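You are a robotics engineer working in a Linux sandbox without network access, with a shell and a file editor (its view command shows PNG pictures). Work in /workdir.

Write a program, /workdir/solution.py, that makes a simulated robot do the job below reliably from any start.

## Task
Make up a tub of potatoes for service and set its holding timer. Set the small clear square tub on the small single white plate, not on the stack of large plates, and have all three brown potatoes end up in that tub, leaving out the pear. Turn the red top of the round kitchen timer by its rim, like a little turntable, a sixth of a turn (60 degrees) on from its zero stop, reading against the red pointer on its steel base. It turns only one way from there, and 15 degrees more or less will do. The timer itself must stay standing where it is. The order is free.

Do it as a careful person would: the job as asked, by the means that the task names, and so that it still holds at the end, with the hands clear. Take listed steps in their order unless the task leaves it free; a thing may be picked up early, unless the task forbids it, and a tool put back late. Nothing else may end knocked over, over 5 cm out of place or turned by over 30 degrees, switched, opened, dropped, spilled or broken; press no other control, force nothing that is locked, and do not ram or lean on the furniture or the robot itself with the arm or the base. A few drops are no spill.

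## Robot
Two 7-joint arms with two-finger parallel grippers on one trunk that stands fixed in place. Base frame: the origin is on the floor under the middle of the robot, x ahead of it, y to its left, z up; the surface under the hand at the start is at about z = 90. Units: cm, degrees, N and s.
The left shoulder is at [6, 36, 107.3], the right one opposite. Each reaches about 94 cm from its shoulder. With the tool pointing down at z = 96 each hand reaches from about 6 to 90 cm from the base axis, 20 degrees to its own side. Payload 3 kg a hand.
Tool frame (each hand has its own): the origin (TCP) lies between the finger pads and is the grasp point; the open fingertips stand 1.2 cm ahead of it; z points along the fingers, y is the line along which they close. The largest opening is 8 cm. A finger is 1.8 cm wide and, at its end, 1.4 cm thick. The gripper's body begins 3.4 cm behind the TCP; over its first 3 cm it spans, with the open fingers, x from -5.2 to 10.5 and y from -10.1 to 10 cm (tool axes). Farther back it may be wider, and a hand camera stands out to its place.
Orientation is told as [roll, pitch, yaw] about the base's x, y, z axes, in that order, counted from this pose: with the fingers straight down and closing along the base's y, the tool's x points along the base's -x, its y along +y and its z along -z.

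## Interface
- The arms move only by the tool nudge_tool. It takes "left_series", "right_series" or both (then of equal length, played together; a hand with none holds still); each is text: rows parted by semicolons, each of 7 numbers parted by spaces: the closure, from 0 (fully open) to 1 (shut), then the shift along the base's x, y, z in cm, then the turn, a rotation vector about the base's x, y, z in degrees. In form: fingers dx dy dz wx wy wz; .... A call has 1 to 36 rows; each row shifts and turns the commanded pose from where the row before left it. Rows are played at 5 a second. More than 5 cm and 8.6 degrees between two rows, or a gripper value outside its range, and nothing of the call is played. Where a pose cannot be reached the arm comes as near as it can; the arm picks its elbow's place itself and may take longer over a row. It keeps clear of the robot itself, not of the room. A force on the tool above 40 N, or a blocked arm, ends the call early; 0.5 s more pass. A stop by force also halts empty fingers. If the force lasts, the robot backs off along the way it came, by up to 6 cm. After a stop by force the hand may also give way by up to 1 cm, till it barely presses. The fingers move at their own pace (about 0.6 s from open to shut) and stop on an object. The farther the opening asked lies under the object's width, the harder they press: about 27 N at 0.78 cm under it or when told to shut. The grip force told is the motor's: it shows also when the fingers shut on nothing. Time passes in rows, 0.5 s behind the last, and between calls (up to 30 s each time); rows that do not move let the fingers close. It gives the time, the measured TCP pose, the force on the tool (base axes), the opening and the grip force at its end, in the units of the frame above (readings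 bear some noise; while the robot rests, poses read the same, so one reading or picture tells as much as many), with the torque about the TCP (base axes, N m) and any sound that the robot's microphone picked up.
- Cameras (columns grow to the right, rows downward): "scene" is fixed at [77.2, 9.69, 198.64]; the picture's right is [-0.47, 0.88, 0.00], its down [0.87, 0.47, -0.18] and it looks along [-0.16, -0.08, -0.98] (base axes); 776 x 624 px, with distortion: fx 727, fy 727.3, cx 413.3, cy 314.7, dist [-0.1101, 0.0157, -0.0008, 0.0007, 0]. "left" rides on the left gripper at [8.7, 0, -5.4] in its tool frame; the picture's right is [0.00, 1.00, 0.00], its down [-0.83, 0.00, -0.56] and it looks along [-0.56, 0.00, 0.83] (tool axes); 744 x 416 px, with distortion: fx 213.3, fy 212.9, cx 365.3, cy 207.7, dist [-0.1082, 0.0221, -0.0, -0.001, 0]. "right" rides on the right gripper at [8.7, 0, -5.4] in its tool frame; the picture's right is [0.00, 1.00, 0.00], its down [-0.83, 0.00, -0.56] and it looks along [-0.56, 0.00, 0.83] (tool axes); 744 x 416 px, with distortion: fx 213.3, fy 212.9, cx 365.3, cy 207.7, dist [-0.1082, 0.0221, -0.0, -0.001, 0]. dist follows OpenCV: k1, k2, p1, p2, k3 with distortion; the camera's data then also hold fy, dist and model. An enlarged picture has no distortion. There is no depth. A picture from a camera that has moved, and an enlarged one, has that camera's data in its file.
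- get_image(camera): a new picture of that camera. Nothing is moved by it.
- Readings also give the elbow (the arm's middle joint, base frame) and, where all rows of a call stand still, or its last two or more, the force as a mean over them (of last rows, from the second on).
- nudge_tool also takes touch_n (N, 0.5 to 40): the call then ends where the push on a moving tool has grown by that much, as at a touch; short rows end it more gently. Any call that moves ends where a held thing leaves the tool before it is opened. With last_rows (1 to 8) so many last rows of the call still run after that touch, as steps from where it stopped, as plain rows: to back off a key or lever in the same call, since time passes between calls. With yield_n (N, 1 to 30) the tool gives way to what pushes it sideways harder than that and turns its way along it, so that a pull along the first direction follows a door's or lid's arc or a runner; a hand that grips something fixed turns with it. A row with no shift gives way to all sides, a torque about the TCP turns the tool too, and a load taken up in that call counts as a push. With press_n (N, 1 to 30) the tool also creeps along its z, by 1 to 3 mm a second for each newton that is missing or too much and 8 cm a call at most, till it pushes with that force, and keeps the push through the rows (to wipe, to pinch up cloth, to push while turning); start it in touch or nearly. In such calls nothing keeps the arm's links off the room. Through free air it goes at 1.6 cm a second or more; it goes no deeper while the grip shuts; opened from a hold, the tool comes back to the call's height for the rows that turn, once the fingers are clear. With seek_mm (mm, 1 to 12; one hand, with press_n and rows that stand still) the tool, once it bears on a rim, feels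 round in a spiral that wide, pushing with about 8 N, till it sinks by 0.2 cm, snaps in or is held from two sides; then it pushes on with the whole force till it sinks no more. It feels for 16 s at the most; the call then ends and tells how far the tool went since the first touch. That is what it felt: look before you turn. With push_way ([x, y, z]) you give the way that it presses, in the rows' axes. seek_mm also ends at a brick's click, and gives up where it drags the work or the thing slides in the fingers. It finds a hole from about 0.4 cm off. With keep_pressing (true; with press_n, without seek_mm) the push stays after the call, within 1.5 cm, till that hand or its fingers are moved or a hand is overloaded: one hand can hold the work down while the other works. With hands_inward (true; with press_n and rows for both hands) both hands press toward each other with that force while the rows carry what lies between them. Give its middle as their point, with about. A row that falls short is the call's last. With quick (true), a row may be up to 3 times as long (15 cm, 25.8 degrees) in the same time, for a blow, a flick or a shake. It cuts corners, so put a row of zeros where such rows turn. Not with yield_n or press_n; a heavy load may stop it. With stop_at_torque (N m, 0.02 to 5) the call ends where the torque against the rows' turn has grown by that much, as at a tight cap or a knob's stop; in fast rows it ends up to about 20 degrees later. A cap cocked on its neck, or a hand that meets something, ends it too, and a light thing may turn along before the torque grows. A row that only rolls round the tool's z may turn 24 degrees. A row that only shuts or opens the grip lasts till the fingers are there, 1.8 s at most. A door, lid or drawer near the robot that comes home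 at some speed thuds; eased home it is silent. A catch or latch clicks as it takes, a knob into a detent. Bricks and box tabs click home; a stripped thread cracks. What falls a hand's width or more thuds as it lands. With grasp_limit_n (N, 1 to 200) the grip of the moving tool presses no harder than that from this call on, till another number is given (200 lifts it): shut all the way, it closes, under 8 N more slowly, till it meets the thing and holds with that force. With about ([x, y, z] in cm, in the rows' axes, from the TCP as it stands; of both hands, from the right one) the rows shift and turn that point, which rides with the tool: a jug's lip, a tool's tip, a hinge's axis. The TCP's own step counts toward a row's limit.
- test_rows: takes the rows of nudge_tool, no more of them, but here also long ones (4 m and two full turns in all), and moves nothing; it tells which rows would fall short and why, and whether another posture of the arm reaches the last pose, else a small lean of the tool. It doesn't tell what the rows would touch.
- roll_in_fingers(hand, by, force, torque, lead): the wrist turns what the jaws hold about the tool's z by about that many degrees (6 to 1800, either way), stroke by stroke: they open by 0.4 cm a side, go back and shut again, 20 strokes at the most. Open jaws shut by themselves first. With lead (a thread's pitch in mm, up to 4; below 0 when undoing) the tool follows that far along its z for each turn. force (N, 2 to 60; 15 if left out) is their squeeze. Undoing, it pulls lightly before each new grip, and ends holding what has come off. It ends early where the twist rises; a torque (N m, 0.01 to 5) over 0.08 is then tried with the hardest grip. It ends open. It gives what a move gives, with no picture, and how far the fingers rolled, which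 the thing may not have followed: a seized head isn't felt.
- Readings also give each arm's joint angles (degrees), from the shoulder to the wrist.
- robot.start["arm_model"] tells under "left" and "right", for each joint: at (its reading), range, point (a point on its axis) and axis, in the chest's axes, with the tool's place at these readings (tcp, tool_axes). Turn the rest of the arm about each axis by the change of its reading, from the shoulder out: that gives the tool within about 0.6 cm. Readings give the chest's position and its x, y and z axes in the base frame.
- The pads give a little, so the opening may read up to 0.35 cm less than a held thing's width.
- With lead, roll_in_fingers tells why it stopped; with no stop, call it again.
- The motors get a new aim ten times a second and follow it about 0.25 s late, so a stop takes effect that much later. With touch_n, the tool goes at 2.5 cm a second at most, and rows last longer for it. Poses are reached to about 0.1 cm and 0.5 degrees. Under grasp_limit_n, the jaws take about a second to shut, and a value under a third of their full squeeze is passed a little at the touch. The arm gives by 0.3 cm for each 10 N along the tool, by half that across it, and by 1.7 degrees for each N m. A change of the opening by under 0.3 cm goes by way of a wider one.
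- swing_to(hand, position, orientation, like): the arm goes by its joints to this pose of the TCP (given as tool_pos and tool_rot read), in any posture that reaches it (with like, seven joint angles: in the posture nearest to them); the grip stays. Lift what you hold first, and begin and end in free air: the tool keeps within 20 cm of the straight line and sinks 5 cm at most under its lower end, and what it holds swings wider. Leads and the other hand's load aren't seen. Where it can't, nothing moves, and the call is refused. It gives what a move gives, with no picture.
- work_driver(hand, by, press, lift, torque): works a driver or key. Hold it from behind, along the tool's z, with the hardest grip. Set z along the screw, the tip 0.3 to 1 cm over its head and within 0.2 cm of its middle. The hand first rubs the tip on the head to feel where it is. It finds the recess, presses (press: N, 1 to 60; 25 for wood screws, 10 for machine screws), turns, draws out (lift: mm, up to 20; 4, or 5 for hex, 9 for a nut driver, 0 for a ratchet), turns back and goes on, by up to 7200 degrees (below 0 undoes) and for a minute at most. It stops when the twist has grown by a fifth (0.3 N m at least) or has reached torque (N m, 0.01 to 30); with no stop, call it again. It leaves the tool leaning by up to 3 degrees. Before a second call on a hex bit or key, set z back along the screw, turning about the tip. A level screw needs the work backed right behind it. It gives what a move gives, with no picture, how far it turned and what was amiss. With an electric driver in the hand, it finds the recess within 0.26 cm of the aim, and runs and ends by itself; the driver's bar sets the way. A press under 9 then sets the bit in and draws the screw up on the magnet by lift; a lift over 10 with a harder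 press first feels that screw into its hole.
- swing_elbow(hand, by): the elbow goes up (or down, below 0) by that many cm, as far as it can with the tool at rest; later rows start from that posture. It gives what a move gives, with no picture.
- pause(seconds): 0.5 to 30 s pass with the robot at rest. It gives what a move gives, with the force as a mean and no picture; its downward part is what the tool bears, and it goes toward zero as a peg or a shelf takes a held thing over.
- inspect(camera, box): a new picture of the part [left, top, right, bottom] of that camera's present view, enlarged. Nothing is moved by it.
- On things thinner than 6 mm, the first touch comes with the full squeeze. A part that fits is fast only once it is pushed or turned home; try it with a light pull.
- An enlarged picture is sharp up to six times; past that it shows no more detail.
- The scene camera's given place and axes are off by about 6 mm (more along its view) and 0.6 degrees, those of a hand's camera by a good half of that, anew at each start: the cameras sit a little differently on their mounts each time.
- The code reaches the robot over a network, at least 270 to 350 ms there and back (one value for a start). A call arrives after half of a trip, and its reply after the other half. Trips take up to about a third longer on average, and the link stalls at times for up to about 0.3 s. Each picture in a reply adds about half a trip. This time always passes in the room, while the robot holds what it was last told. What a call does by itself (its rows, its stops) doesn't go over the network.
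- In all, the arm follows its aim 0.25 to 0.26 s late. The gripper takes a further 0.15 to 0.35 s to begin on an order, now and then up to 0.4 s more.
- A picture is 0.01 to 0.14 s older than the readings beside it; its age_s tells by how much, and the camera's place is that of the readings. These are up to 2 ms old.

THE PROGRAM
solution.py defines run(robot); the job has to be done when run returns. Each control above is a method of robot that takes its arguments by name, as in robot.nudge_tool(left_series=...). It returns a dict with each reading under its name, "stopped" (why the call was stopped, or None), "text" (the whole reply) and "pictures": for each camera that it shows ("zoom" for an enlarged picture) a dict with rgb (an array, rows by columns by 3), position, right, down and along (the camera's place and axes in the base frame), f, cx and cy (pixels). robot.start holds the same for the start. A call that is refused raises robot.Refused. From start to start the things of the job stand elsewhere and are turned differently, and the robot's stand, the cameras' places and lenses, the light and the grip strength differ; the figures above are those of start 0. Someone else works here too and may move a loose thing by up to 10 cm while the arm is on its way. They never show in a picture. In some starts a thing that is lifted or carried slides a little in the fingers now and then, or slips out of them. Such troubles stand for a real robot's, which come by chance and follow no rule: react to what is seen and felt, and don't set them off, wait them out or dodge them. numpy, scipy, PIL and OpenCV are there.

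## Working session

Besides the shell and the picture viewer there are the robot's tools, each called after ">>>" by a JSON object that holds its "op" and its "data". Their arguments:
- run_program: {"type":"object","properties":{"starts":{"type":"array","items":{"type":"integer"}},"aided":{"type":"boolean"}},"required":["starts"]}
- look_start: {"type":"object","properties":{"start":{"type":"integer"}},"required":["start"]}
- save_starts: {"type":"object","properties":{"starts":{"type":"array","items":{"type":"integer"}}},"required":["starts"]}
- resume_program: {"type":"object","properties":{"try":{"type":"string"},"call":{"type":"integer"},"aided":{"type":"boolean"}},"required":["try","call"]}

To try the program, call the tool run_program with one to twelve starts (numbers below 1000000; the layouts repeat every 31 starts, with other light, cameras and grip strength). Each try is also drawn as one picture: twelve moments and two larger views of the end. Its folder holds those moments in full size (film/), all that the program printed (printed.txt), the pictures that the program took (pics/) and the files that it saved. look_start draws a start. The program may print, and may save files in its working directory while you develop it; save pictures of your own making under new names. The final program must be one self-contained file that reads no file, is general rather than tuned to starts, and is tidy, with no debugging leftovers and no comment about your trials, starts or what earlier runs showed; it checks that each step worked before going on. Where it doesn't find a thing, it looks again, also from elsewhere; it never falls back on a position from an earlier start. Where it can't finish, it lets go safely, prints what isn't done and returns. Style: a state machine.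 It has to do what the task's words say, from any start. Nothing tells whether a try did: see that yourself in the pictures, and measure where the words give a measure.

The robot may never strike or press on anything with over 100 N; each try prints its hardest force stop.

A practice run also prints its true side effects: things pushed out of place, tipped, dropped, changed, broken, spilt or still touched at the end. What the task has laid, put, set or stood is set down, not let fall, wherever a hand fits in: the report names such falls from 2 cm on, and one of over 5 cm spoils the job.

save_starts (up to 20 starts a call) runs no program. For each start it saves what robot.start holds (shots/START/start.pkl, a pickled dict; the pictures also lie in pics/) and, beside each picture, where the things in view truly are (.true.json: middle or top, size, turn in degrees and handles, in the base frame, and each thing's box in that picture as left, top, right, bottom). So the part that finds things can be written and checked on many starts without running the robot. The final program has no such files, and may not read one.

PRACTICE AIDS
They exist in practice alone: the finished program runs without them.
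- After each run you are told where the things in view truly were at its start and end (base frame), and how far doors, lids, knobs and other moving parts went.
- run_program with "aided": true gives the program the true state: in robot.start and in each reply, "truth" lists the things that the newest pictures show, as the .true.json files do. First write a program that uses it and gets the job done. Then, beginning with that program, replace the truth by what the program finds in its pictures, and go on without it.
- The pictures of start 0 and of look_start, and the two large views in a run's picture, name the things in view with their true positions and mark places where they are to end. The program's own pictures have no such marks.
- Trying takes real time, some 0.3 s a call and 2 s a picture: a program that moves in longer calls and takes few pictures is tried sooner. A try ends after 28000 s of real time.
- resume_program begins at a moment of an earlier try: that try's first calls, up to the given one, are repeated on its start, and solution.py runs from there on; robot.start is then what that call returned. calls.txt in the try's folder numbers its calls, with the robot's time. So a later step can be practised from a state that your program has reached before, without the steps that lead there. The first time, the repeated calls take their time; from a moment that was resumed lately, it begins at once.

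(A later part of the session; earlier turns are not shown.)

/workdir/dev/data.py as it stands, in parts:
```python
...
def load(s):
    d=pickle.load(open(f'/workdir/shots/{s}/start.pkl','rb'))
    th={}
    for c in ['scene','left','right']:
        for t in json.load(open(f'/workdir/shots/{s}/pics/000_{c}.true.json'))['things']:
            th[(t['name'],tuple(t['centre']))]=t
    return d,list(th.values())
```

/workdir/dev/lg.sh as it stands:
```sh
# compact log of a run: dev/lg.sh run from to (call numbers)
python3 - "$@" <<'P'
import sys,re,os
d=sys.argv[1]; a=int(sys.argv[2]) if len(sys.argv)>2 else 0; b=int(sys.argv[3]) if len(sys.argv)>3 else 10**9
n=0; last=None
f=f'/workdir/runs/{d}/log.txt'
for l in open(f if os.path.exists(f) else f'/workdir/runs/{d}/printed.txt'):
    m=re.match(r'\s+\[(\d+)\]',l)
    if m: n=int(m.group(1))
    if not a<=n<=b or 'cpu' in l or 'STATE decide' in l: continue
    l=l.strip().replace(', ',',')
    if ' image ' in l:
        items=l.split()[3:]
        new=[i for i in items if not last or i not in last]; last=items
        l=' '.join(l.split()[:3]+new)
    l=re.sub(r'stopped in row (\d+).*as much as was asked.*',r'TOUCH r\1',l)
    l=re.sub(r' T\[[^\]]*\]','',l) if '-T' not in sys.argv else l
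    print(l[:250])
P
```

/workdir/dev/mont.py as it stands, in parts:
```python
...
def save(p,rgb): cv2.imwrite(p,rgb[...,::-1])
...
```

>>> {"op": "run_program", "data": {"starts": [3322,3323,3324,3325,3326,3327,3328,3329,3330,3331]}}

```text
start 3322: the program ran to its end; ended at 403 s after 173 calls; force stops 0; side effects: none; picture: runs/021_start3322/film.png
truly, at the start (base frame, cm): clear tub middle [61.8, 2.3, 95.0], turned -169.0 degrees; side plate middle [69.0, -21.0, 91.0], turned 180.0 degrees; potato middle [77.5, 12.1, 92.6], turned -91.0 degrees; potato middle [63.7, 28.0, 92.6], turned -144.0 degrees; potato middle [77.0, 32.0, 92.6], turned 180.0 degrees; dial middle [61.6, 17.1, 94.8], turned to 0.0 degrees (shut 0.0, open 355.0); pear middle [65.0, 42.0, 94.9], turned 180.0 degrees; kitchen timer middle [61.6, 17.1, 91.7], turned 97.0 degrees
truly, at the end (base frame, cm): clear tub middle [68.8, -21.8, 96.2], turned 176.0 degrees; side plate middle [68.8, -21.1, 91.0], turned 180.0 degrees; potato middle [66.4, -23.2, 94.3], turned -43.0 degrees; potato middle [71.4, -19.9, 94.5], turned 144.0 degrees; potato middle [68.7, -22.3, 98.9], turned 123.0 degrees; dial middle [61.6, 17.0, 94.8], turned to 61.5 degrees (shut 0.0, open 355.0); kitchen timer middle [61.6, 17.0, 91.7], turned 95.0 degrees; pear middle [65.0, 42.0, 94.9], turned 180.0 degrees; drying cloth middle [73.9, -48.1, 90.3]
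truly, parts that move: dial turns from 0 (shut) to 355 (open) degrees: 0 at the start, 0 to 63.8 on the way, 61.5 at the end; left clean ware counter sliding door slides from 0 (shut) to 590 (open) mm: 0 at the start, 0 to 0 on the way, 0 at the end
All done.

start 3323: the program ran to its end; ended at 393 s after 168 calls; force stops 0; side effects: none; picture: runs/021_start3323/film.png
truly, at the start (base frame, cm): clear tub middle [76.0, -7.0, 95.0], turned -180.0 degrees; side plate middle [74.0, -26.0, 91.0], turned -180.0 degrees; potato middle [81.2, 14.0, 92.6], turned -1.0 degrees; potato middle [67.4, 24.5, 92.6], turned 88.0 degrees; potato middle [82.0, 27.0, 92.6], turned -180.0 degrees; dial middle [68.7, 9.9, 94.8], turned to 0.0 degrees (shut 0.0, open 355.0); pear middle [70.0, 37.0, 94.9], turned 180.0 degrees; kitchen timer middle [68.7, 9.9, 91.7], turned 161.0 degrees
truly, at the end (base frame, cm): clear tub middle [74.1, -26.6, 96.2], turned 178.0 degrees; side plate middle [73.9, -26.1, 91.0], turned -179.0 degrees; potato middle [72.1, -28.2, 94.2], turned -40.0 degrees; potato middle [73.2, -26.4, 99.1], turned -36.0 degrees; potato middle [76.8, -24.5, 95.1], turned 129.0 degrees; dial middle [68.5, 9.8, 94.8], turned to 59.2 degrees (shut 0.0, open 355.0); pear middle [70.0, 37.0, 94.9], turned 180.0 degrees; kitchen timer middle [68.5, 9.8, 91.7], turned 157.0 degrees
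truly, parts that move: dial turns from 0 (shut) to 355 (open) degrees: 0 at the start, 0 to 61.5 on the way, 59.2 at the end; left clean ware counter sliding door slides from 0 (shut) to 590 (open) mm: 0 at the start, 0 to 0 on the way, 0 at the end
All done.

start 3324: the program ran to its end; ended at 395 s after 159 calls; force stops 0; side effects: none; picture: runs/021_start3324/film.png
truly, at the start (base frame, cm): clear tub middle [71.0, -2.0, 95.0], turned 180.0 degrees; side plate middle [69.0, -21.0, 91.0], turned 180.0 degrees; potato middle [75.3, 15.2, 92.6], turned -83.0 degrees; potato middle [61.8, 28.7, 92.6], turned -97.0 degrees; potato middle [77.0, 32.0, 92.6], turned 180.0 degrees; dial middle [64.4, 12.5, 94.8], turned to 0.0 degrees (shut 0.0, open 355.0); kitchen timer middle [64.4, 12.5, 91.7], turned 40.0 degrees; pear middle [65.0, 42.0, 94.9], turned 180.0 degrees
truly, at the end (base frame, cm): clear tub middle [69.1, -21.6, 96.2], turned 175.0 degrees; side plate middle [68.9, -21.2, 91.0], turned 179.0 degrees; potato middle [66.9, -23.1, 94.2], turned -46.0 degrees; potato middle [71.7, -19.7, 94.8], turned 150.0 degrees; potato middle [69.1, -22.4, 99.4], turned 126.0 degrees; dial middle [64.5, 12.5, 94.8], turned to 60.3 degrees (shut 0.0, open 355.0); kitchen timer middle [64.5, 12.5, 91.7], turned 38.0 degrees; pear middle [65.0, 42.0, 94.9], turned 180.0 degrees; drying cloth middle [73.9, -48.1, 90.3]
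truly, parts that move: dial turns from 0 (shut) to 355 (open) degrees: 0 at the start, 0 to 63.2 on the way, 60.3 at the end; left clean ware counter sliding door slides from 0 (shut) to 590 (open) mm: 0 at the start, 0 to 0 on the way, 0 at the end
All done.

start 3325: the program ran to its end; ended at 396 s after 168 calls; force stops 0; side effects: none; picture: runs/021_start3325/film.png
truly, at the start (base frame, cm): clear tub middle [71.0, -2.0, 95.0], turned -180.0 degrees; side plate middle [69.0, -21.0, 91.0], turned -180.0 degrees; potato middle [75.7, 17.8, 92.6], turned 83.0 degrees; potato middle [65.7, 30.2, 92.6], turned 117.0 degrees; potato middle [77.0, 32.0, 92.6], turned -180.0 degrees; dial middle [60.3, 18.9, 94.8], turned to 0.0 degrees (shut 0.0, open 355.0); kitchen timer middle [60.3, 18.9, 91.7], turned 151.0 degrees; pear middle [65.0, 42.0, 94.9], turned 180.0 degrees
truly, at the end (base frame, cm): clear tub middle [68.8, -21.6, 96.2], turned 175.0 degrees; side plate middle [68.9, -21.1, 91.0], turned 179.0 degrees; potato middle [66.5, -23.0, 94.3], turned -52.0 degrees; potato middle [68.7, -21.8, 98.8], turned -44.0 degrees; potato middle [71.8, -19.9, 94.4], turned 123.0 degrees; dial middle [60.2, 18.8, 94.8], turned to 57.1 degrees (shut 0.0, open 355.0); kitchen timer middle [60.2, 18.8, 91.7], turned 144.0 degrees; pear middle [65.0, 42.0, 94.9], turned 180.0 degrees; drying cloth middle [73.9, -48.1, 90.3]
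truly, parts that move: dial turns from 0 (shut) to 355 (open) degrees: 0 at the start, 0 to 59.4 on the way, 57.1 at the end; left clean ware counter sliding door slides from 0 (shut) to 590 (open) mm: 0 at the start, 0 to 0 on the way, 0 at the end
All done.

start 3326: the program ran to its end; ended at 418 s after 176 calls; force stops 0; side effects: none; picture: runs/021_start3326/film.png
truly, at the start (base frame, cm): clear tub middle [71.0, -2.0, 95.0], turned 180.0 degrees; side plate middle [69.0, -21.0, 91.0], turned 180.0 degrees; potato middle [75.5, 16.4, 92.6], turned 173.0 degrees; potato middle [63.0, 30.0, 92.6], turned 180.0 degrees; potato middle [77.0, 32.0, 92.6], turned 180.0 degrees; dial middle [58.9, 17.5, 94.8], turned to 0.0 degrees (shut 0.0, open 355.0); pear middle [65.0, 42.0, 94.9], turned 180.0 degrees; kitchen timer middle [58.9, 17.5, 91.7], turned 121.0 degrees
truly, at the end (base frame, cm): clear tub middle [68.9, -21.7, 96.2], turned 176.0 degrees; side plate middle [68.9, -21.1, 91.0], turned 179.0 degrees; potato middle [66.8, -22.8, 94.2], turned 128.0 degrees; potato middle [68.5, -22.2, 98.8], turned 130.0 degrees; potato middle [72.0, -19.9, 94.5], turned 127.0 degrees; dial middle [58.8, 17.4, 94.8], turned to 61.5 degrees (shut 0.0, open 355.0); kitchen timer middle [58.8, 17.4, 91.7], turned 119.0 degrees; pear middle [65.0, 42.0, 94.9], turned 180.0 degrees; drying cloth middle [73.9, -48.1, 90.3]
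truly, parts that move: dial turns from 0 (shut) to 355 (open) degrees: 0 at the start, 0 to 63.8 on the way, 61.5 at the end; left clean ware counter sliding door slides from 0 (shut) to 590 (open) mm: 0 at the start, 0 to 0 on the way, 0 at the end
All done.

start 3327: the program ran to its end; ended at 376 s after 152 calls; force stops 0; side effects: none; picture: runs/021_start3327/film.png
truly, at the start (base frame, cm): clear tub middle [71.0, -7.0, 95.0], turned 180.0 degrees; side plate middle [69.0, -26.0, 91.0], turned 180.0 degrees; potato middle [79.0, 13.0, 92.6], turned 180.0 degrees; potato middle [60.3, 24.0, 92.6], turned 15.0 degrees; potato middle [77.0, 27.0, 92.6], turned 180.0 degrees; dial middle [68.5, 7.9, 94.8], turned to 0.0 degrees (shut 0.0, open 355.0); pear middle [65.0, 37.0, 94.9], turned 180.0 degrees; kitchen timer middle [68.5, 7.9, 91.7], turned -43.0 degrees
truly, at the end (base frame, cm): clear tub middle [68.9, -26.7, 96.2], turned 178.0 degrees; side plate middle [68.9, -26.1, 91.0], turned -179.0 degrees; potato middle [66.5, -28.3, 94.3], turned 134.0 degrees; potato middle [71.6, -24.7, 94.3], turned -43.0 degrees; potato middle [70.6, -29.1, 98.1], turned 127.0 degrees; dial middle [68.6, 7.8, 94.8], turned to 62.3 degrees (shut 0.0, open 355.0); pear middle [65.0, 37.0, 94.9], turned 180.0 degrees; kitchen timer middle [68.6, 7.8, 91.7], turned -45.0 degrees
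truly, parts that move: dial turns from 0 (shut) to 355 (open) degrees: 0 at the start, 0 to 64.4 on the way, 62.3 at the end; left clean ware counter sliding door slides from 0 (shut) to 590 (open) mm: 0 at the start, 0 to 0 on the way, 0 at the end
All done.

start 3328: the program ran to its end; ended at 363 s after 153 calls; force stops 0; side effects: none; picture: runs/021_start3328/film.png
truly, at the start (base frame, cm): clear tub middle [66.0, -7.0, 95.0], turned 180.0 degrees; side plate middle [64.0, -26.0, 91.0], turned 180.0 degrees; potato middle [71.4, 13.0, 92.6], turned 23.0 degrees; potato middle [59.8, 24.7, 92.6], turned 73.0 degrees; potato middle [72.0, 27.0, 92.6], turned 180.0 degrees; dial middle [57.2, 9.0, 94.8], turned to 0.0 degrees (shut 0.0, open 355.0); pear middle [60.0, 37.0, 94.9], turned 180.0 degrees; kitchen timer middle [57.2, 9.0, 91.7], turned 15.0 degrees
truly, at the end (base frame, cm): clear tub middle [63.9, -26.2, 96.2], turned -178.0 degrees; side plate middle [64.0, -26.1, 91.0], turned 179.0 degrees; potato middle [66.3, -27.9, 94.2], turned 55.0 degrees; potato middle [61.0, -24.3, 94.1], turned 54.0 degrees; potato middle [64.2, -26.3, 98.7], turned -129.0 degrees; dial middle [57.4, 8.9, 94.8], turned to 61.4 degrees (shut 0.0, open 355.0); pear middle [60.0, 37.0, 94.9], turned 180.0 degrees; kitchen timer middle [57.4, 8.9, 91.7], turned 13.0 degrees; washing up bowl middle [94.0, -19.0, 97.5], turned -90.0 degrees
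truly, parts that move: dial turns from 0 (shut) to 355 (open) degrees: 0 at the start, 0 to 63.6 on the way, 61.4 at the end; left clean ware counter sliding door slides from 0 (shut) to 590 (open) mm: 0 at the start, 0 to 0 on the way, 0 at the end
All done.

start 3329: the program ran to its end; ended at 388 s after 168 calls; force stops 0; side effects: none; picture: runs/021_start3329/film.png
truly, at the start (base frame, cm): clear tub middle [66.0, -2.0, 95.0], turned 180.0 degrees; side plate middle [64.0, -21.0, 91.0], turned 180.0 degrees; potato middle [68.8, 22.6, 92.6], turned -1.0 degrees; potato middle [58.0, 30.0, 92.6], turned 180.0 degrees; potato middle [71.8, 33.3, 92.6], turned -99.0 degrees; dial middle [61.9, 11.3, 94.8], turned to 0.0 degrees (shut 0.0, open 355.0); pear middle [60.0, 42.0, 94.9], turned 180.0 degrees; kitchen timer middle [61.9, 11.3, 91.7], turned 167.0 degrees; mug middle [91.0, 37.9, 155.7], turned -91.0 degrees; mug middle [90.9, 24.3, 155.7], turned -91.0 degrees
truly, at the end (base frame, cm): clear tub middle [63.7, -21.6, 96.2], turned 177.0 degrees; side plate middle [63.9, -21.0, 91.0], turned -180.0 degrees; potato middle [66.5, -19.7, 94.7], turned -54.0 degrees; potato middle [62.5, -21.2, 99.1], turned 128.0 degrees; potato middle [61.6, -23.2, 94.3], turned 124.0 degrees; dial middle [61.7, 11.2, 94.8], turned to 59.6 degrees (shut 0.0, open 355.0); kitchen timer middle [61.7, 11.2, 91.7], turned 162.0 degrees; pear middle [60.0, 42.0, 94.9], turned 180.0 degrees; drying cloth middle [68.9, -48.1, 90.3]; washing up bowl middle [94.0, -14.0, 97.5], turned -90.0 degrees
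truly, parts that move: dial turns from 0 (shut) to 355 (open) degrees: 0 at the start, 0 to 61.7 on the way, 59.6 at the end; left clean ware counter sliding door slides from 0 (shut) to 590 (open) mm: 0 at the start, 0 to 0 on the way, 0 at the end
All done.

start 3330: the program ran to its end; ended at 381 s after 163 calls; force stops 0; side effects: none; picture: runs/021_start3330/film.png
truly, at the start (base frame, cm): clear tub middle [65.5, -4.1, 95.0], turned -89.0 degrees; side plate middle [64.0, -26.0, 91.0], turned 180.0 degrees; potato middle [74.0, 13.0, 92.6], turned 180.0 degrees; potato middle [60.0, 23.9, 92.6], turned 104.0 degrees; potato middle [72.0, 27.0, 92.6], turned 180.0 degrees; dial middle [57.5, 12.6, 94.8], turned to 0.0 degrees (shut 0.0, open 355.0); pear middle [60.0, 37.0, 94.9], turned 180.0 degrees; kitchen timer middle [57.5, 12.6, 91.7], turned -123.0 degrees; washing up bowl middle [94.0, -19.0, 97.5], turned -90.0 degrees
truly, at the end (base frame, cm): clear tub middle [64.3, -26.2, 96.2], turned -93.0 degrees; side plate middle [63.9, -26.1, 91.0], turned -179.0 degrees; potato middle [65.8, -28.4, 94.2], turned -138.0 degrees; potato middle [65.4, -26.7, 98.9], turned -139.0 degrees; potato middle [62.8, -23.5, 94.5], turned -144.0 degrees; dial middle [57.4, 12.4, 94.8], turned to 59.6 degrees (shut 0.0, open 355.0); kitchen timer middle [57.4, 12.4, 91.7], turned -127.0 degrees; pear middle [60.0, 37.0, 94.9], turned 180.0 degrees; washing up bowl middle [94.0, -19.0, 97.5], turned -90.0 degrees
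truly, parts that move: dial turns from 0 (shut) to 355 (open) degrees: 0 at the start, 0 to 61.7 on the way, 59.6 at the end; left clean ware counter sliding door slides from 0 (shut) to 590 (open) mm: 0 at the start, 0 to 0 on the way, 0 at the end
All done.

start 3331: the program ran to its end; ended at 393 s after 172 calls; force stops 0; side effects: none; picture: runs/021_start3331/film.png
truly, at the start (base frame, cm): clear tub middle [65.6, -0.4, 95.0], turned 91.0 degrees; side plate middle [69.0, -21.0, 91.0], turned -180.0 degrees; potato middle [76.5, 18.8, 92.6], turned 51.0 degrees; potato middle [64.1, 29.5, 92.6], turned 138.0 degrees; potato middle [77.0, 32.0, 92.6], turned -180.0 degrees; dial middle [60.0, 17.6, 94.8], turned to 0.0 degrees (shut 0.0, open 355.0); pear middle [65.0, 42.0, 94.9], turned 180.0 degrees; kitchen timer middle [60.0, 17.6, 91.7], turned 131.0 degrees
truly, at the end (base frame, cm): clear tub middle [68.7, -20.4, 96.2], turned 137.0 degrees; side plate middle [69.0, -20.8, 91.0], turned -179.0 degrees; potato middle [69.2, -23.3, 94.1], turned 10.0 degrees; potato middle [68.2, -17.7, 94.7], turned -158.0 degrees; potato middle [72.4, -20.7, 98.8], turned -85.0 degrees; dial middle [60.1, 17.6, 94.8], turned to 61.7 degrees (shut 0.0, open 355.0); kitchen timer middle [60.1, 17.6, 91.7], turned 129.0 degrees; pear middle [65.0, 42.0, 94.9], turned 180.0 degrees; drying cloth middle [73.9, -48.1, 90.3]
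truly, parts that move: dial turns from 0 (shut) to 355 (open) degrees: 0 at the start, 0 to 63.9 on the way, 61.7 at the end; left clean ware counter sliding door slides from 0 (shut) to 590 (open) mm: 0 at the start, 0 to 0 on the way, 0 at the end
All done.
```

```bash
cd /workdir; bash dev/ev.sh 021 | cut -c1-200; bash dev/lg.sh 021_start3331 5 40 | cut -c1-220
```

```text
== 021_start3322 timer 0.5 62.5 heaps 1:46 2:93 3:105
   [171] decide All done.
== 021_start3323 timer 0.0 60.5 heaps 1:48 2:93 3:110
   [66] relay_potato slide 6.33->6.01
   [165] swing
   [166] decide All done.
== 021_start3324 timer 0.2 61.0 heaps 1:48 2:97 3:112
   [156] swing
   [157] decide All done.
== 021_start3325 timer 0.0 58.2 heaps 1:46 2:86 3:105
   [165] swing
   [166] decide All done.
== 021_start3326 timer -0.2 62.8 heaps 1:47 2:96 3:106
   [174] decide All done.
== 021_start3327 timer -0.2 63.0 heaps 1:45 2:89 3:127
   [150] decide All done.
== 021_start3328 timer 0.0 61.8 heaps 1:46 2:90 3:108
   [151] decide All done.
== 021_start3329 timer 0.2 60.5 heaps 1:45 2:90 3:108
   [166] decide All done.
== 021_start3330 timer 0.2 60.5 heaps 1:51 2:96 3:114
   [161] decide All done.
== 021_start3331 timer -0.2 63.2 heaps 1:50 2:95 3:154
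   [170] decide All done.
[5] t11.5 l [53.84,39.91,118.03] [-0.1,0.0,0.0] F[-0.6,-0.7,0.2] w7.99 q1,-15,-5
[6] t14.3 r [69.35,-0.46,109.1] [-0.1,0.1,0.0] F[-0.1,0.3,0.2] w8.0 q24,35,8
[7] image right
STATE grasp_tub | loaded 0 heap 0 | plate(69.0,-21.2,0,q0.78) tub(65.7,-0.4,-90,q0.80) timer(59.8,17.6,116,q0.96) pear(64.7,41.6,48,q0.55) bowl(99.9,-14.2,0,q0.52) potato(64.0,29.4,127,q0.97) potato(76.1,18.8,-140,q0.96)
[8] t17.0 r [69.36,-0.48,109.11] [0.0,0.0,0.0] F[0.2,-0.2,-0.1] w5.99 q24,34,8
[9] t18.6 r [65.76,-8.36,108.03] [5.1,0.0,0.0] F[0.3,-0.3,-0.4] w5.99 q16,18,9
[10] t20.2 r [65.73,-8.35,106.94] [4.9,0.0,0.0] F[0.4,-0.4,0.1] w5.99 q16,18,9 {'touch_n': 4.0}
[11] t25.4 r [65.78,-7.61,97.98] [4.9,0.0,0.0] F[0.4,-0.7,-0.3] w5.99 q17,24,9 {'touch_n': 4.0}
[12] t27.3 r [65.82,-7.58,98.1] [4.9,0.0,-0.1] F[1.9,0.3,1.7] w0.2 q17,24,9 {'grasp_limit_n': 200}
STATE place_tub | loaded 0 heap 0 | plate(69.0,-21.2,0,q0.78) tub(65.7,-0.4,-90,q0.80) timer(59.8,17.6,116,q0.96) pear(64.7,41.6,48,q0.55) bowl(99.9,-14.2,0,q0.52) potato(64.0,29.4,127,q0.97) potato(76.1,18.8,-140,q0.96)
[13] t32.1 r [68.87,-28.47,101.42] [5.0,0.1,0.1] F[0.1,0.2,-2.7] w0.22 q3,17,3
[14] image right
[15] t34.9 r [68.87,-28.37,99.56] [5.1,0.1,0.1] F[0.4,-1.3,-2.5] w0.19 q3,18,3 {'touch_n': 3.0} TOUCH r7
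[16] t37.0 r [68.91,-28.38,99.6] [4.8,0.1,0.1] F[0.3,-0.3,-0.2] w5.98 q3,19,3
[17] t38.8 r [68.83,-28.95,104.62] [4.8,0.1,0.1] F[-0.3,0.1,-0.9] w5.98 q3,16,3
[18] t40.2 r [68.82,-28.79,108.08] [4.8,0.1,0.1] F[-0.4,0.3,0.4] w5.98 q3,14,3
[19] t41.8 r [68.82,-28.78,108.07] [4.8,0.1,0.1] F[0.0,0.7,0.5] w7.99 q3,14,3
STATE check_tub | loaded 0 heap 0 | plate(69.0,-21.2,0,q0.78) tub(69.0,-21.2,-90,q1.00) timer(59.8,17.6,116,q0.96) pear(64.7,41.6,48,q0.55) bowl(99.9,-14.2,0,q0.52) potato(64.0,29.4,127,q0.97) potato(76.1,18.8,-140,q0.96
[20] t43.7 r [73.93,-21.26,108.25] [-0.3,14.9,-0.4] F[0.3,-0.1,0.0] w7.99 q9,42,4
[21] image right
STATE survey | loaded 0 heap 0 | plate(69.0,-21.2,0,q0.78) tub(68.6,-20.5,-47,q0.76)
[22] t47.6 r [57.0,-19.99,119.97] [0.0,-0.3,-0.3] F[0.5,-0.8,0.1] w7.99 q11,-5,6
[23] t50.0 l [56.9,21.82,119.93] [0.1,0.0,0.0] F[-0.7,0.7,0.0] w7.99 q9,-6,6
[24] image left
[25] image right
STATE grasp_potato | loaded 0 heap 0 | plate(69.0,-21.2,0,q0.78) tub(68.6,-20.5,-47,q0.76) timer(59.7,17.6,137,q0.97) pear(64.8,41.7,47,q0.56) bowl(99.9,-14.2,0,q0.52) potato(64.0,29.4,127,q0.98) potato(76.1,18.9,-140,q0
[26] t55.2 r [53.98,-40.02,117.99] [0.1,-0.2,-0.3] F[1.1,0.4,-0.6] w7.99 q2,-15,-6
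[27] t57.8 l [76.14,18.78,107.99] [0.2,-0.1,40.4] F[-0.5,-1.3,0.1] w7.99 q12,33,3
[28] t61.5 l [75.97,18.7,101.76] [0.1,-0.2,40.3] F[1.1,-0.8,-0.4] w7.99 q12,34,3 {'touch_n': 4.0}
[29] image left
[30] t68.0 l [76.39,18.68,92.81] [0.1,-0.2,41.3] F[0.6,1.0,0.1] w7.99 q12,40,2 {'touch_n': 4.0}
[31] t70.1 l [76.39,18.7,92.79] [0.1,-0.1,41.7] F[-0.4,-0.3,0.0] w6.46 q12,40,2 {'grasp_limit_n': 200}
STATE relay_potato | loaded 0 heap 0 | plate(69.0,-21.2,0,q0.78) tub(68.6,-20.5,-47,q0.76) timer(59.7,17.6,137,q0.97) pear(64.8,41.7,47,q0.56) bowl(99.9,-14.2,0,q0.52) potato(76.5,18.9,-138,q0.92) potato(64.0,29.4,127,q0
[32] t74.1 l [67.45,6.91,95.24] [0.0,-0.2,0.2] F[0.3,0.3,-2.5] w6.37 q15,30,12
[33] t76.4 l [67.4,6.87,92.84] [0.0,-0.2,0.2] F[0.0,0.2,-1.1] w6.37 q16,32,11 {'touch_n': 2.5} TOUCH r7
[34] t78.0 l [67.41,6.87,92.85] [0.0,-0.2,0.2] F[-0.1,0.0,0.1] w8.01 q16,32,11
[35] t79.8 l [67.36,6.89,98.83] [0.0,-0.2,0.2] F[0.6,0.0,0.6] w8.01 q15,28,12
STATE survey | loaded 0 heap 0 | plate(69.0,-21.2,0,q0.78) tub(68.6,-20.5,-47,q0.76)
[36] t81.7 l [67.24,6.87,108.06] [0.0,-0.2,0.2] F[0.3,0.3,0.4] w8.01 q15,23,12
[37] t84.3 l [56.86,22.04,120.07] [-0.3,0.2,-0.3] F[-0.4,0.0,0.0] w8.01 q7,-6,8
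[38] t86.7 r [57.05,-19.95,120.19] [-0.1,-0.2,-0.3] F[-0.7,-1.3,-0.6] w7.99 q11,-5,7
[39] image left
[40] image right
STATE grasp_potato | loaded 0 heap 0 | plate(69.0,-21.2,0,q0.78) tub(68.6,-20.5,-47,q0.76) timer(59.7,17.6,143,q0.97) pear(64.8,41.6,48,q0.56) bowl(99.9,-14.2,0,q0.52) potato(64.0,29.4,126,q0.98) potato(67.5,6.8,175,q0.9
```

```bash
cd /workdir && cat > /tmp/m.py <<'E'
import pickle,sys,numpy as np
from PIL import Image
run=sys.argv[1]; ims=[]
for n in sys.argv[2:]:
    r=pickle.load(open(f'/workdir/runs/{run}/img{int(n):03d}.pkl','rb')); ims.append(list(r['pictures'].values())[0]['rgb'])
while len(ims)%2: ims.append(np.zeros_like(ims[0]))
Image.fromarray(np.vstack([np.hstack(ims[i:i+2]) for i in range(0,len(ims),2)])).save('/workdir/view/m.png')
E
python3 /tmp/m.py 021_start3331 7 14 21 25; grep -h -A3 "STATE place_tub" runs/02[01]_*/log.txt | grep -v "^--" | grep -v STATE | grep -v image | cut -c1-130 | head -40; grep -h "\[15\]" runs/021_start3331/log.txt
```

```text
   [13] t33.0 r [73.89, -27.46, 101.47] [4.9, -0.1, 0.0] F[0.0, -0.1, -2.6] T[-0.23, -0.04, 0.0] w0.3 q3,26,4   
   [15] t36.0 r [73.88, -27.51, 99.17] [4.9, 0.1, 0.0] F[0.3, 0.8, -1.7] T[-0.15, 0.02, -0.03] w0.3 q3,28,4 {'touch_n': 3.0} stopp
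   [15] t33.2 r [69.16, -37.45, 101.43] [5.0, 0.0, -0.1] F[0.9, -0.4, -2.4] T[-0.15, 0.03, -0.01] w0.25 q-4,17,2   
   [17] t36.2 r [69.2, -37.54, 99.14] [5.1, 0.0, 0.0] F[-0.9, -0.9, -1.4] T[-0.17, -0.02, 0.01] w0.25 q-4,19,2 {'touch_n': 3.0} st
   [13] t32.9 r [69.33, -33.28, 101.46] [5.0, -0.2, 0.1] F[-0.5, 0.4, -3.7] T[-0.2, -0.03, 0.0] w0.29 q0,18,1   
   [15] t36.0 r [69.23, -33.34, 99.18] [5.1, -0.2, 0.1] F[-0.4, -0.1, -2.7] T[-0.23, -0.04, -0.04] w0.29 q0,19,1 {'touch_n': 3.0} 
   [13] t33.0 r [68.81, -32.77, 101.47] [4.9, 0.0, -0.3] F[0.8, 0.5, -2.3] T[-0.21, -0.03, -0.01] w0.27 q3,17,-1   
   [15] t36.1 r [68.84, -32.82, 99.15] [4.9, 0.0, -0.2] F[0.3, 0.5, -2.5] T[-0.17, -0.01, 0.01] w0.27 q3,18,-1 {'touch_n': 3.0} st
   [30] t70.0 r [63.95, -28.03, 103.42] [4.8, 0.1, 0.1] F[0.5, 0.0, -3.9] T[-0.26, 0.01, -0.04] w0.3 q6,8,1   
   [32] t73.8 r [63.97, -28.01, 99.0] [4.9, 0.0, 0.1] F[1.0, 0.1, -2.6] T[-0.24, 0.02, 0.03] w0.3 q6,11,1 {'touch_n': 3.0} stopped
   [13] t31.1 r [68.63, -32.59, 101.42] [5.1, -0.1, -0.3] F[-1.1, -0.3, -4.0] T[-0.24, 0.03, -0.03] w0.31 q-1,16,3   
   [15] t34.2 r [68.73, -32.53, 99.04] [5.1, -0.1, -0.2] F[-0.7, 0.5, -2.6] T[-0.18, -0.02, -0.03] w0.31 q-1,18,3 {'touch_n': 3.0}
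   [13] t30.5 r [69.08, -32.8, 101.44] [4.9, 0.0, 0.0] F[-0.2, -0.3, -4.4] T[-0.23, -0.01, 0.0] w0.32 q1,17,1   
   [15] t33.5 r [69.07, -32.73, 99.09] [5.0, -0.2, 0.0] F[0.1, 0.5, -1.6] T[-0.19, -0.07, 0.03] w0.32 q1,19,1 {'touch_n': 3.0} sto
   [14] t32.8 r [64.29, -32.72, 101.53] [4.8, 0.1, -0.2] F[0.3, 0.2, -3.4] T[-0.21, -0.02, 0.0] w0.26 q1,9,1   
   [16] t36.1 r [64.36, -32.59, 99.07] [4.9, 0.1, -0.2] F[-0.5, -0.4, -3.0] T[-0.21, 0.02, 0.0] w0.26 q1,11,2 {'touch_n': 3.0} sto
   [14] t34.9 r [68.56, -27.78, 101.51] [5.1, 0.2, 0.0] F[0.1, -0.4, -2.7] T[-0.22, 0.02, 0.01] w0.25 q8,17,-2   
   [16] t37.8 r [68.62, -27.83, 99.3] [5.1, 0.3, 0.0] F[0.0, 0.4, -2.4] T[-0.16, 0.03, -0.05] w0.25 q8,18,-2 {'touch_n': 3.0} stop
   [13] t31.5 r [74.24, -32.78, 101.42] [4.9, 0.1, 0.1] F[0.5, -0.5, -2.5] T[-0.22, 0.0, -0.03] w0.28 q-2,26,4   
   [15] t34.5 r [74.28, -32.85, 99.15] [4.9, 0.0, 0.1] F[-0.7, 0.3, -2.5] T[-0.15, -0.04, 0.01] w0.28 q-2,28,4 {'touch_n': 3.0} st
   [13] t33.0 r [68.73, -27.85, 101.32] [4.9, -0.1, -0.3] F[1.0, -0.3, -2.6] T[-0.23, 0.04, 0.01] w0.32 q5,17,2   
   [15] t36.2 r [68.75, -27.84, 99.07] [4.9, -0.1, -0.3] F[-0.4, -1.3, -2.7] T[-0.18, -0.02, 0.03] w0.32 q5,19,2 {'touch_n': 3.0} 
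   [13] t34.1 r [68.72, -27.64, 101.46] [5.1, 0.2, 0.0] F[-0.2, 1.2, -3.3] T[-0.26, -0.01, 0.04] w0.27 q4,17,3   
   [15] t37.2 r [68.65, -27.75, 99.17] [5.1, 0.3, 0.0] F[0.5, 0.3, -2.8] T[-0.16, 0.02, -0.04] w0.27 q4,19,3 {'touch_n': 3.0} stop
   [13] t33.5 r [69.19, -27.75, 101.47] [4.9, 0.1, 0.1] F[0.5, -0.5, -3.0] T[-0.21, -0.02, 0.01] w0.31 q4,18,2   
   [15] t36.5 r [69.23, -27.77, 99.09] [4.9, 0.1, 0.1] F[-0.3, 0.5, -3.1] T[-0.19, -0.01, 0.0] w0.31 q4,20,2 {'touch_n': 3.0} stop
   [13] t33.2 r [69.42, -32.9, 101.39] [4.8, 0.0, -0.4] F[-0.1, 1.5, -3.5] T[-0.22, -0.03, 0.0] w0.3 q-3,18,5   
   [15] t36.2 r [69.44, -32.81, 99.12] [5.1, 0.0, 0.2] F[0.2, 0.5, -2.7] T[-0.18, -0.03, 0.0] w0.3 q-3,19,5 {'touch_n': 3.0} stopp
   [14] t33.8 r [63.63, -32.71, 101.39] [4.9, 0.0, -0.1] F[-0.3, -0.1, -2.8] T[-0.26, -0.03, -0.02] w0.3 q-2,8,4   
   [16] t37.0 r [63.62, -32.74, 99.16] [4.9, 0.0, -0.1] F[0.9, -1.0, -2.6] T[-0.22, 0.05, -0.01] w0.3 q-2,10,4 {'touch_n': 3.0} st
   [14] t32.8 r [63.7, -28.05, 101.43] [5.0, 0.2, -0.1] F[-0.5, -0.6, -2.7] T[-0.2, -0.01, 0.01] w0.3 q7,9,-0   
   [16] t35.8 r [63.84, -27.91, 99.14] [5.0, 0.2, -0.2] F[0.4, 0.4, -2.6] T[-0.19, -0.01, -0.02] w0.3 q7,11,0 {'touch_n': 3.0} sto
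   [14] t33.2 r [64.12, -33.25, 101.43] [5.0, 0.1, -0.4] F[-0.7, 0.0, -2.8] T[-0.21, 0.02, 0.0] w0.27 q1,9,0   
   [16] t36.4 r [64.16, -33.23, 99.16] [5.0, 0.1, -0.4] F[-0.7, 0.5, -3.1] T[-0.19, 0.02, 0.0] w0.27 q1,11,0 {'touch_n': 3.0} stop
   [13] t32.1 r [68.87, -28.47, 101.42] [5.0, 0.1, 0.1] F[0.1, 0.2, -2.7] T[-0.26, 0.01, -0.02] w0.22 q3,17,3   
   [15] t34.9 r [68.87, -28.37, 99.56] [5.1, 0.1, 0.1] F[0.4, -1.3, -2.5] T[-0.14, 0.0, 0.0] w0.19 q3,18,3 {'touch_n': 3.0} stoppe
   [15] t34.9 r [68.87, -28.37, 99.56] [5.1, 0.1, 0.1] F[0.4, -1.3, -2.5] T[-0.14, 0.0, 0.0] w0.19 q3,18,3 {'touch_n': 3.0} stopped in row 7 (right hand): the force on the tool changed by as much as was asked; the commanded pose now lies on the row's line, as far along as the tool got 
```

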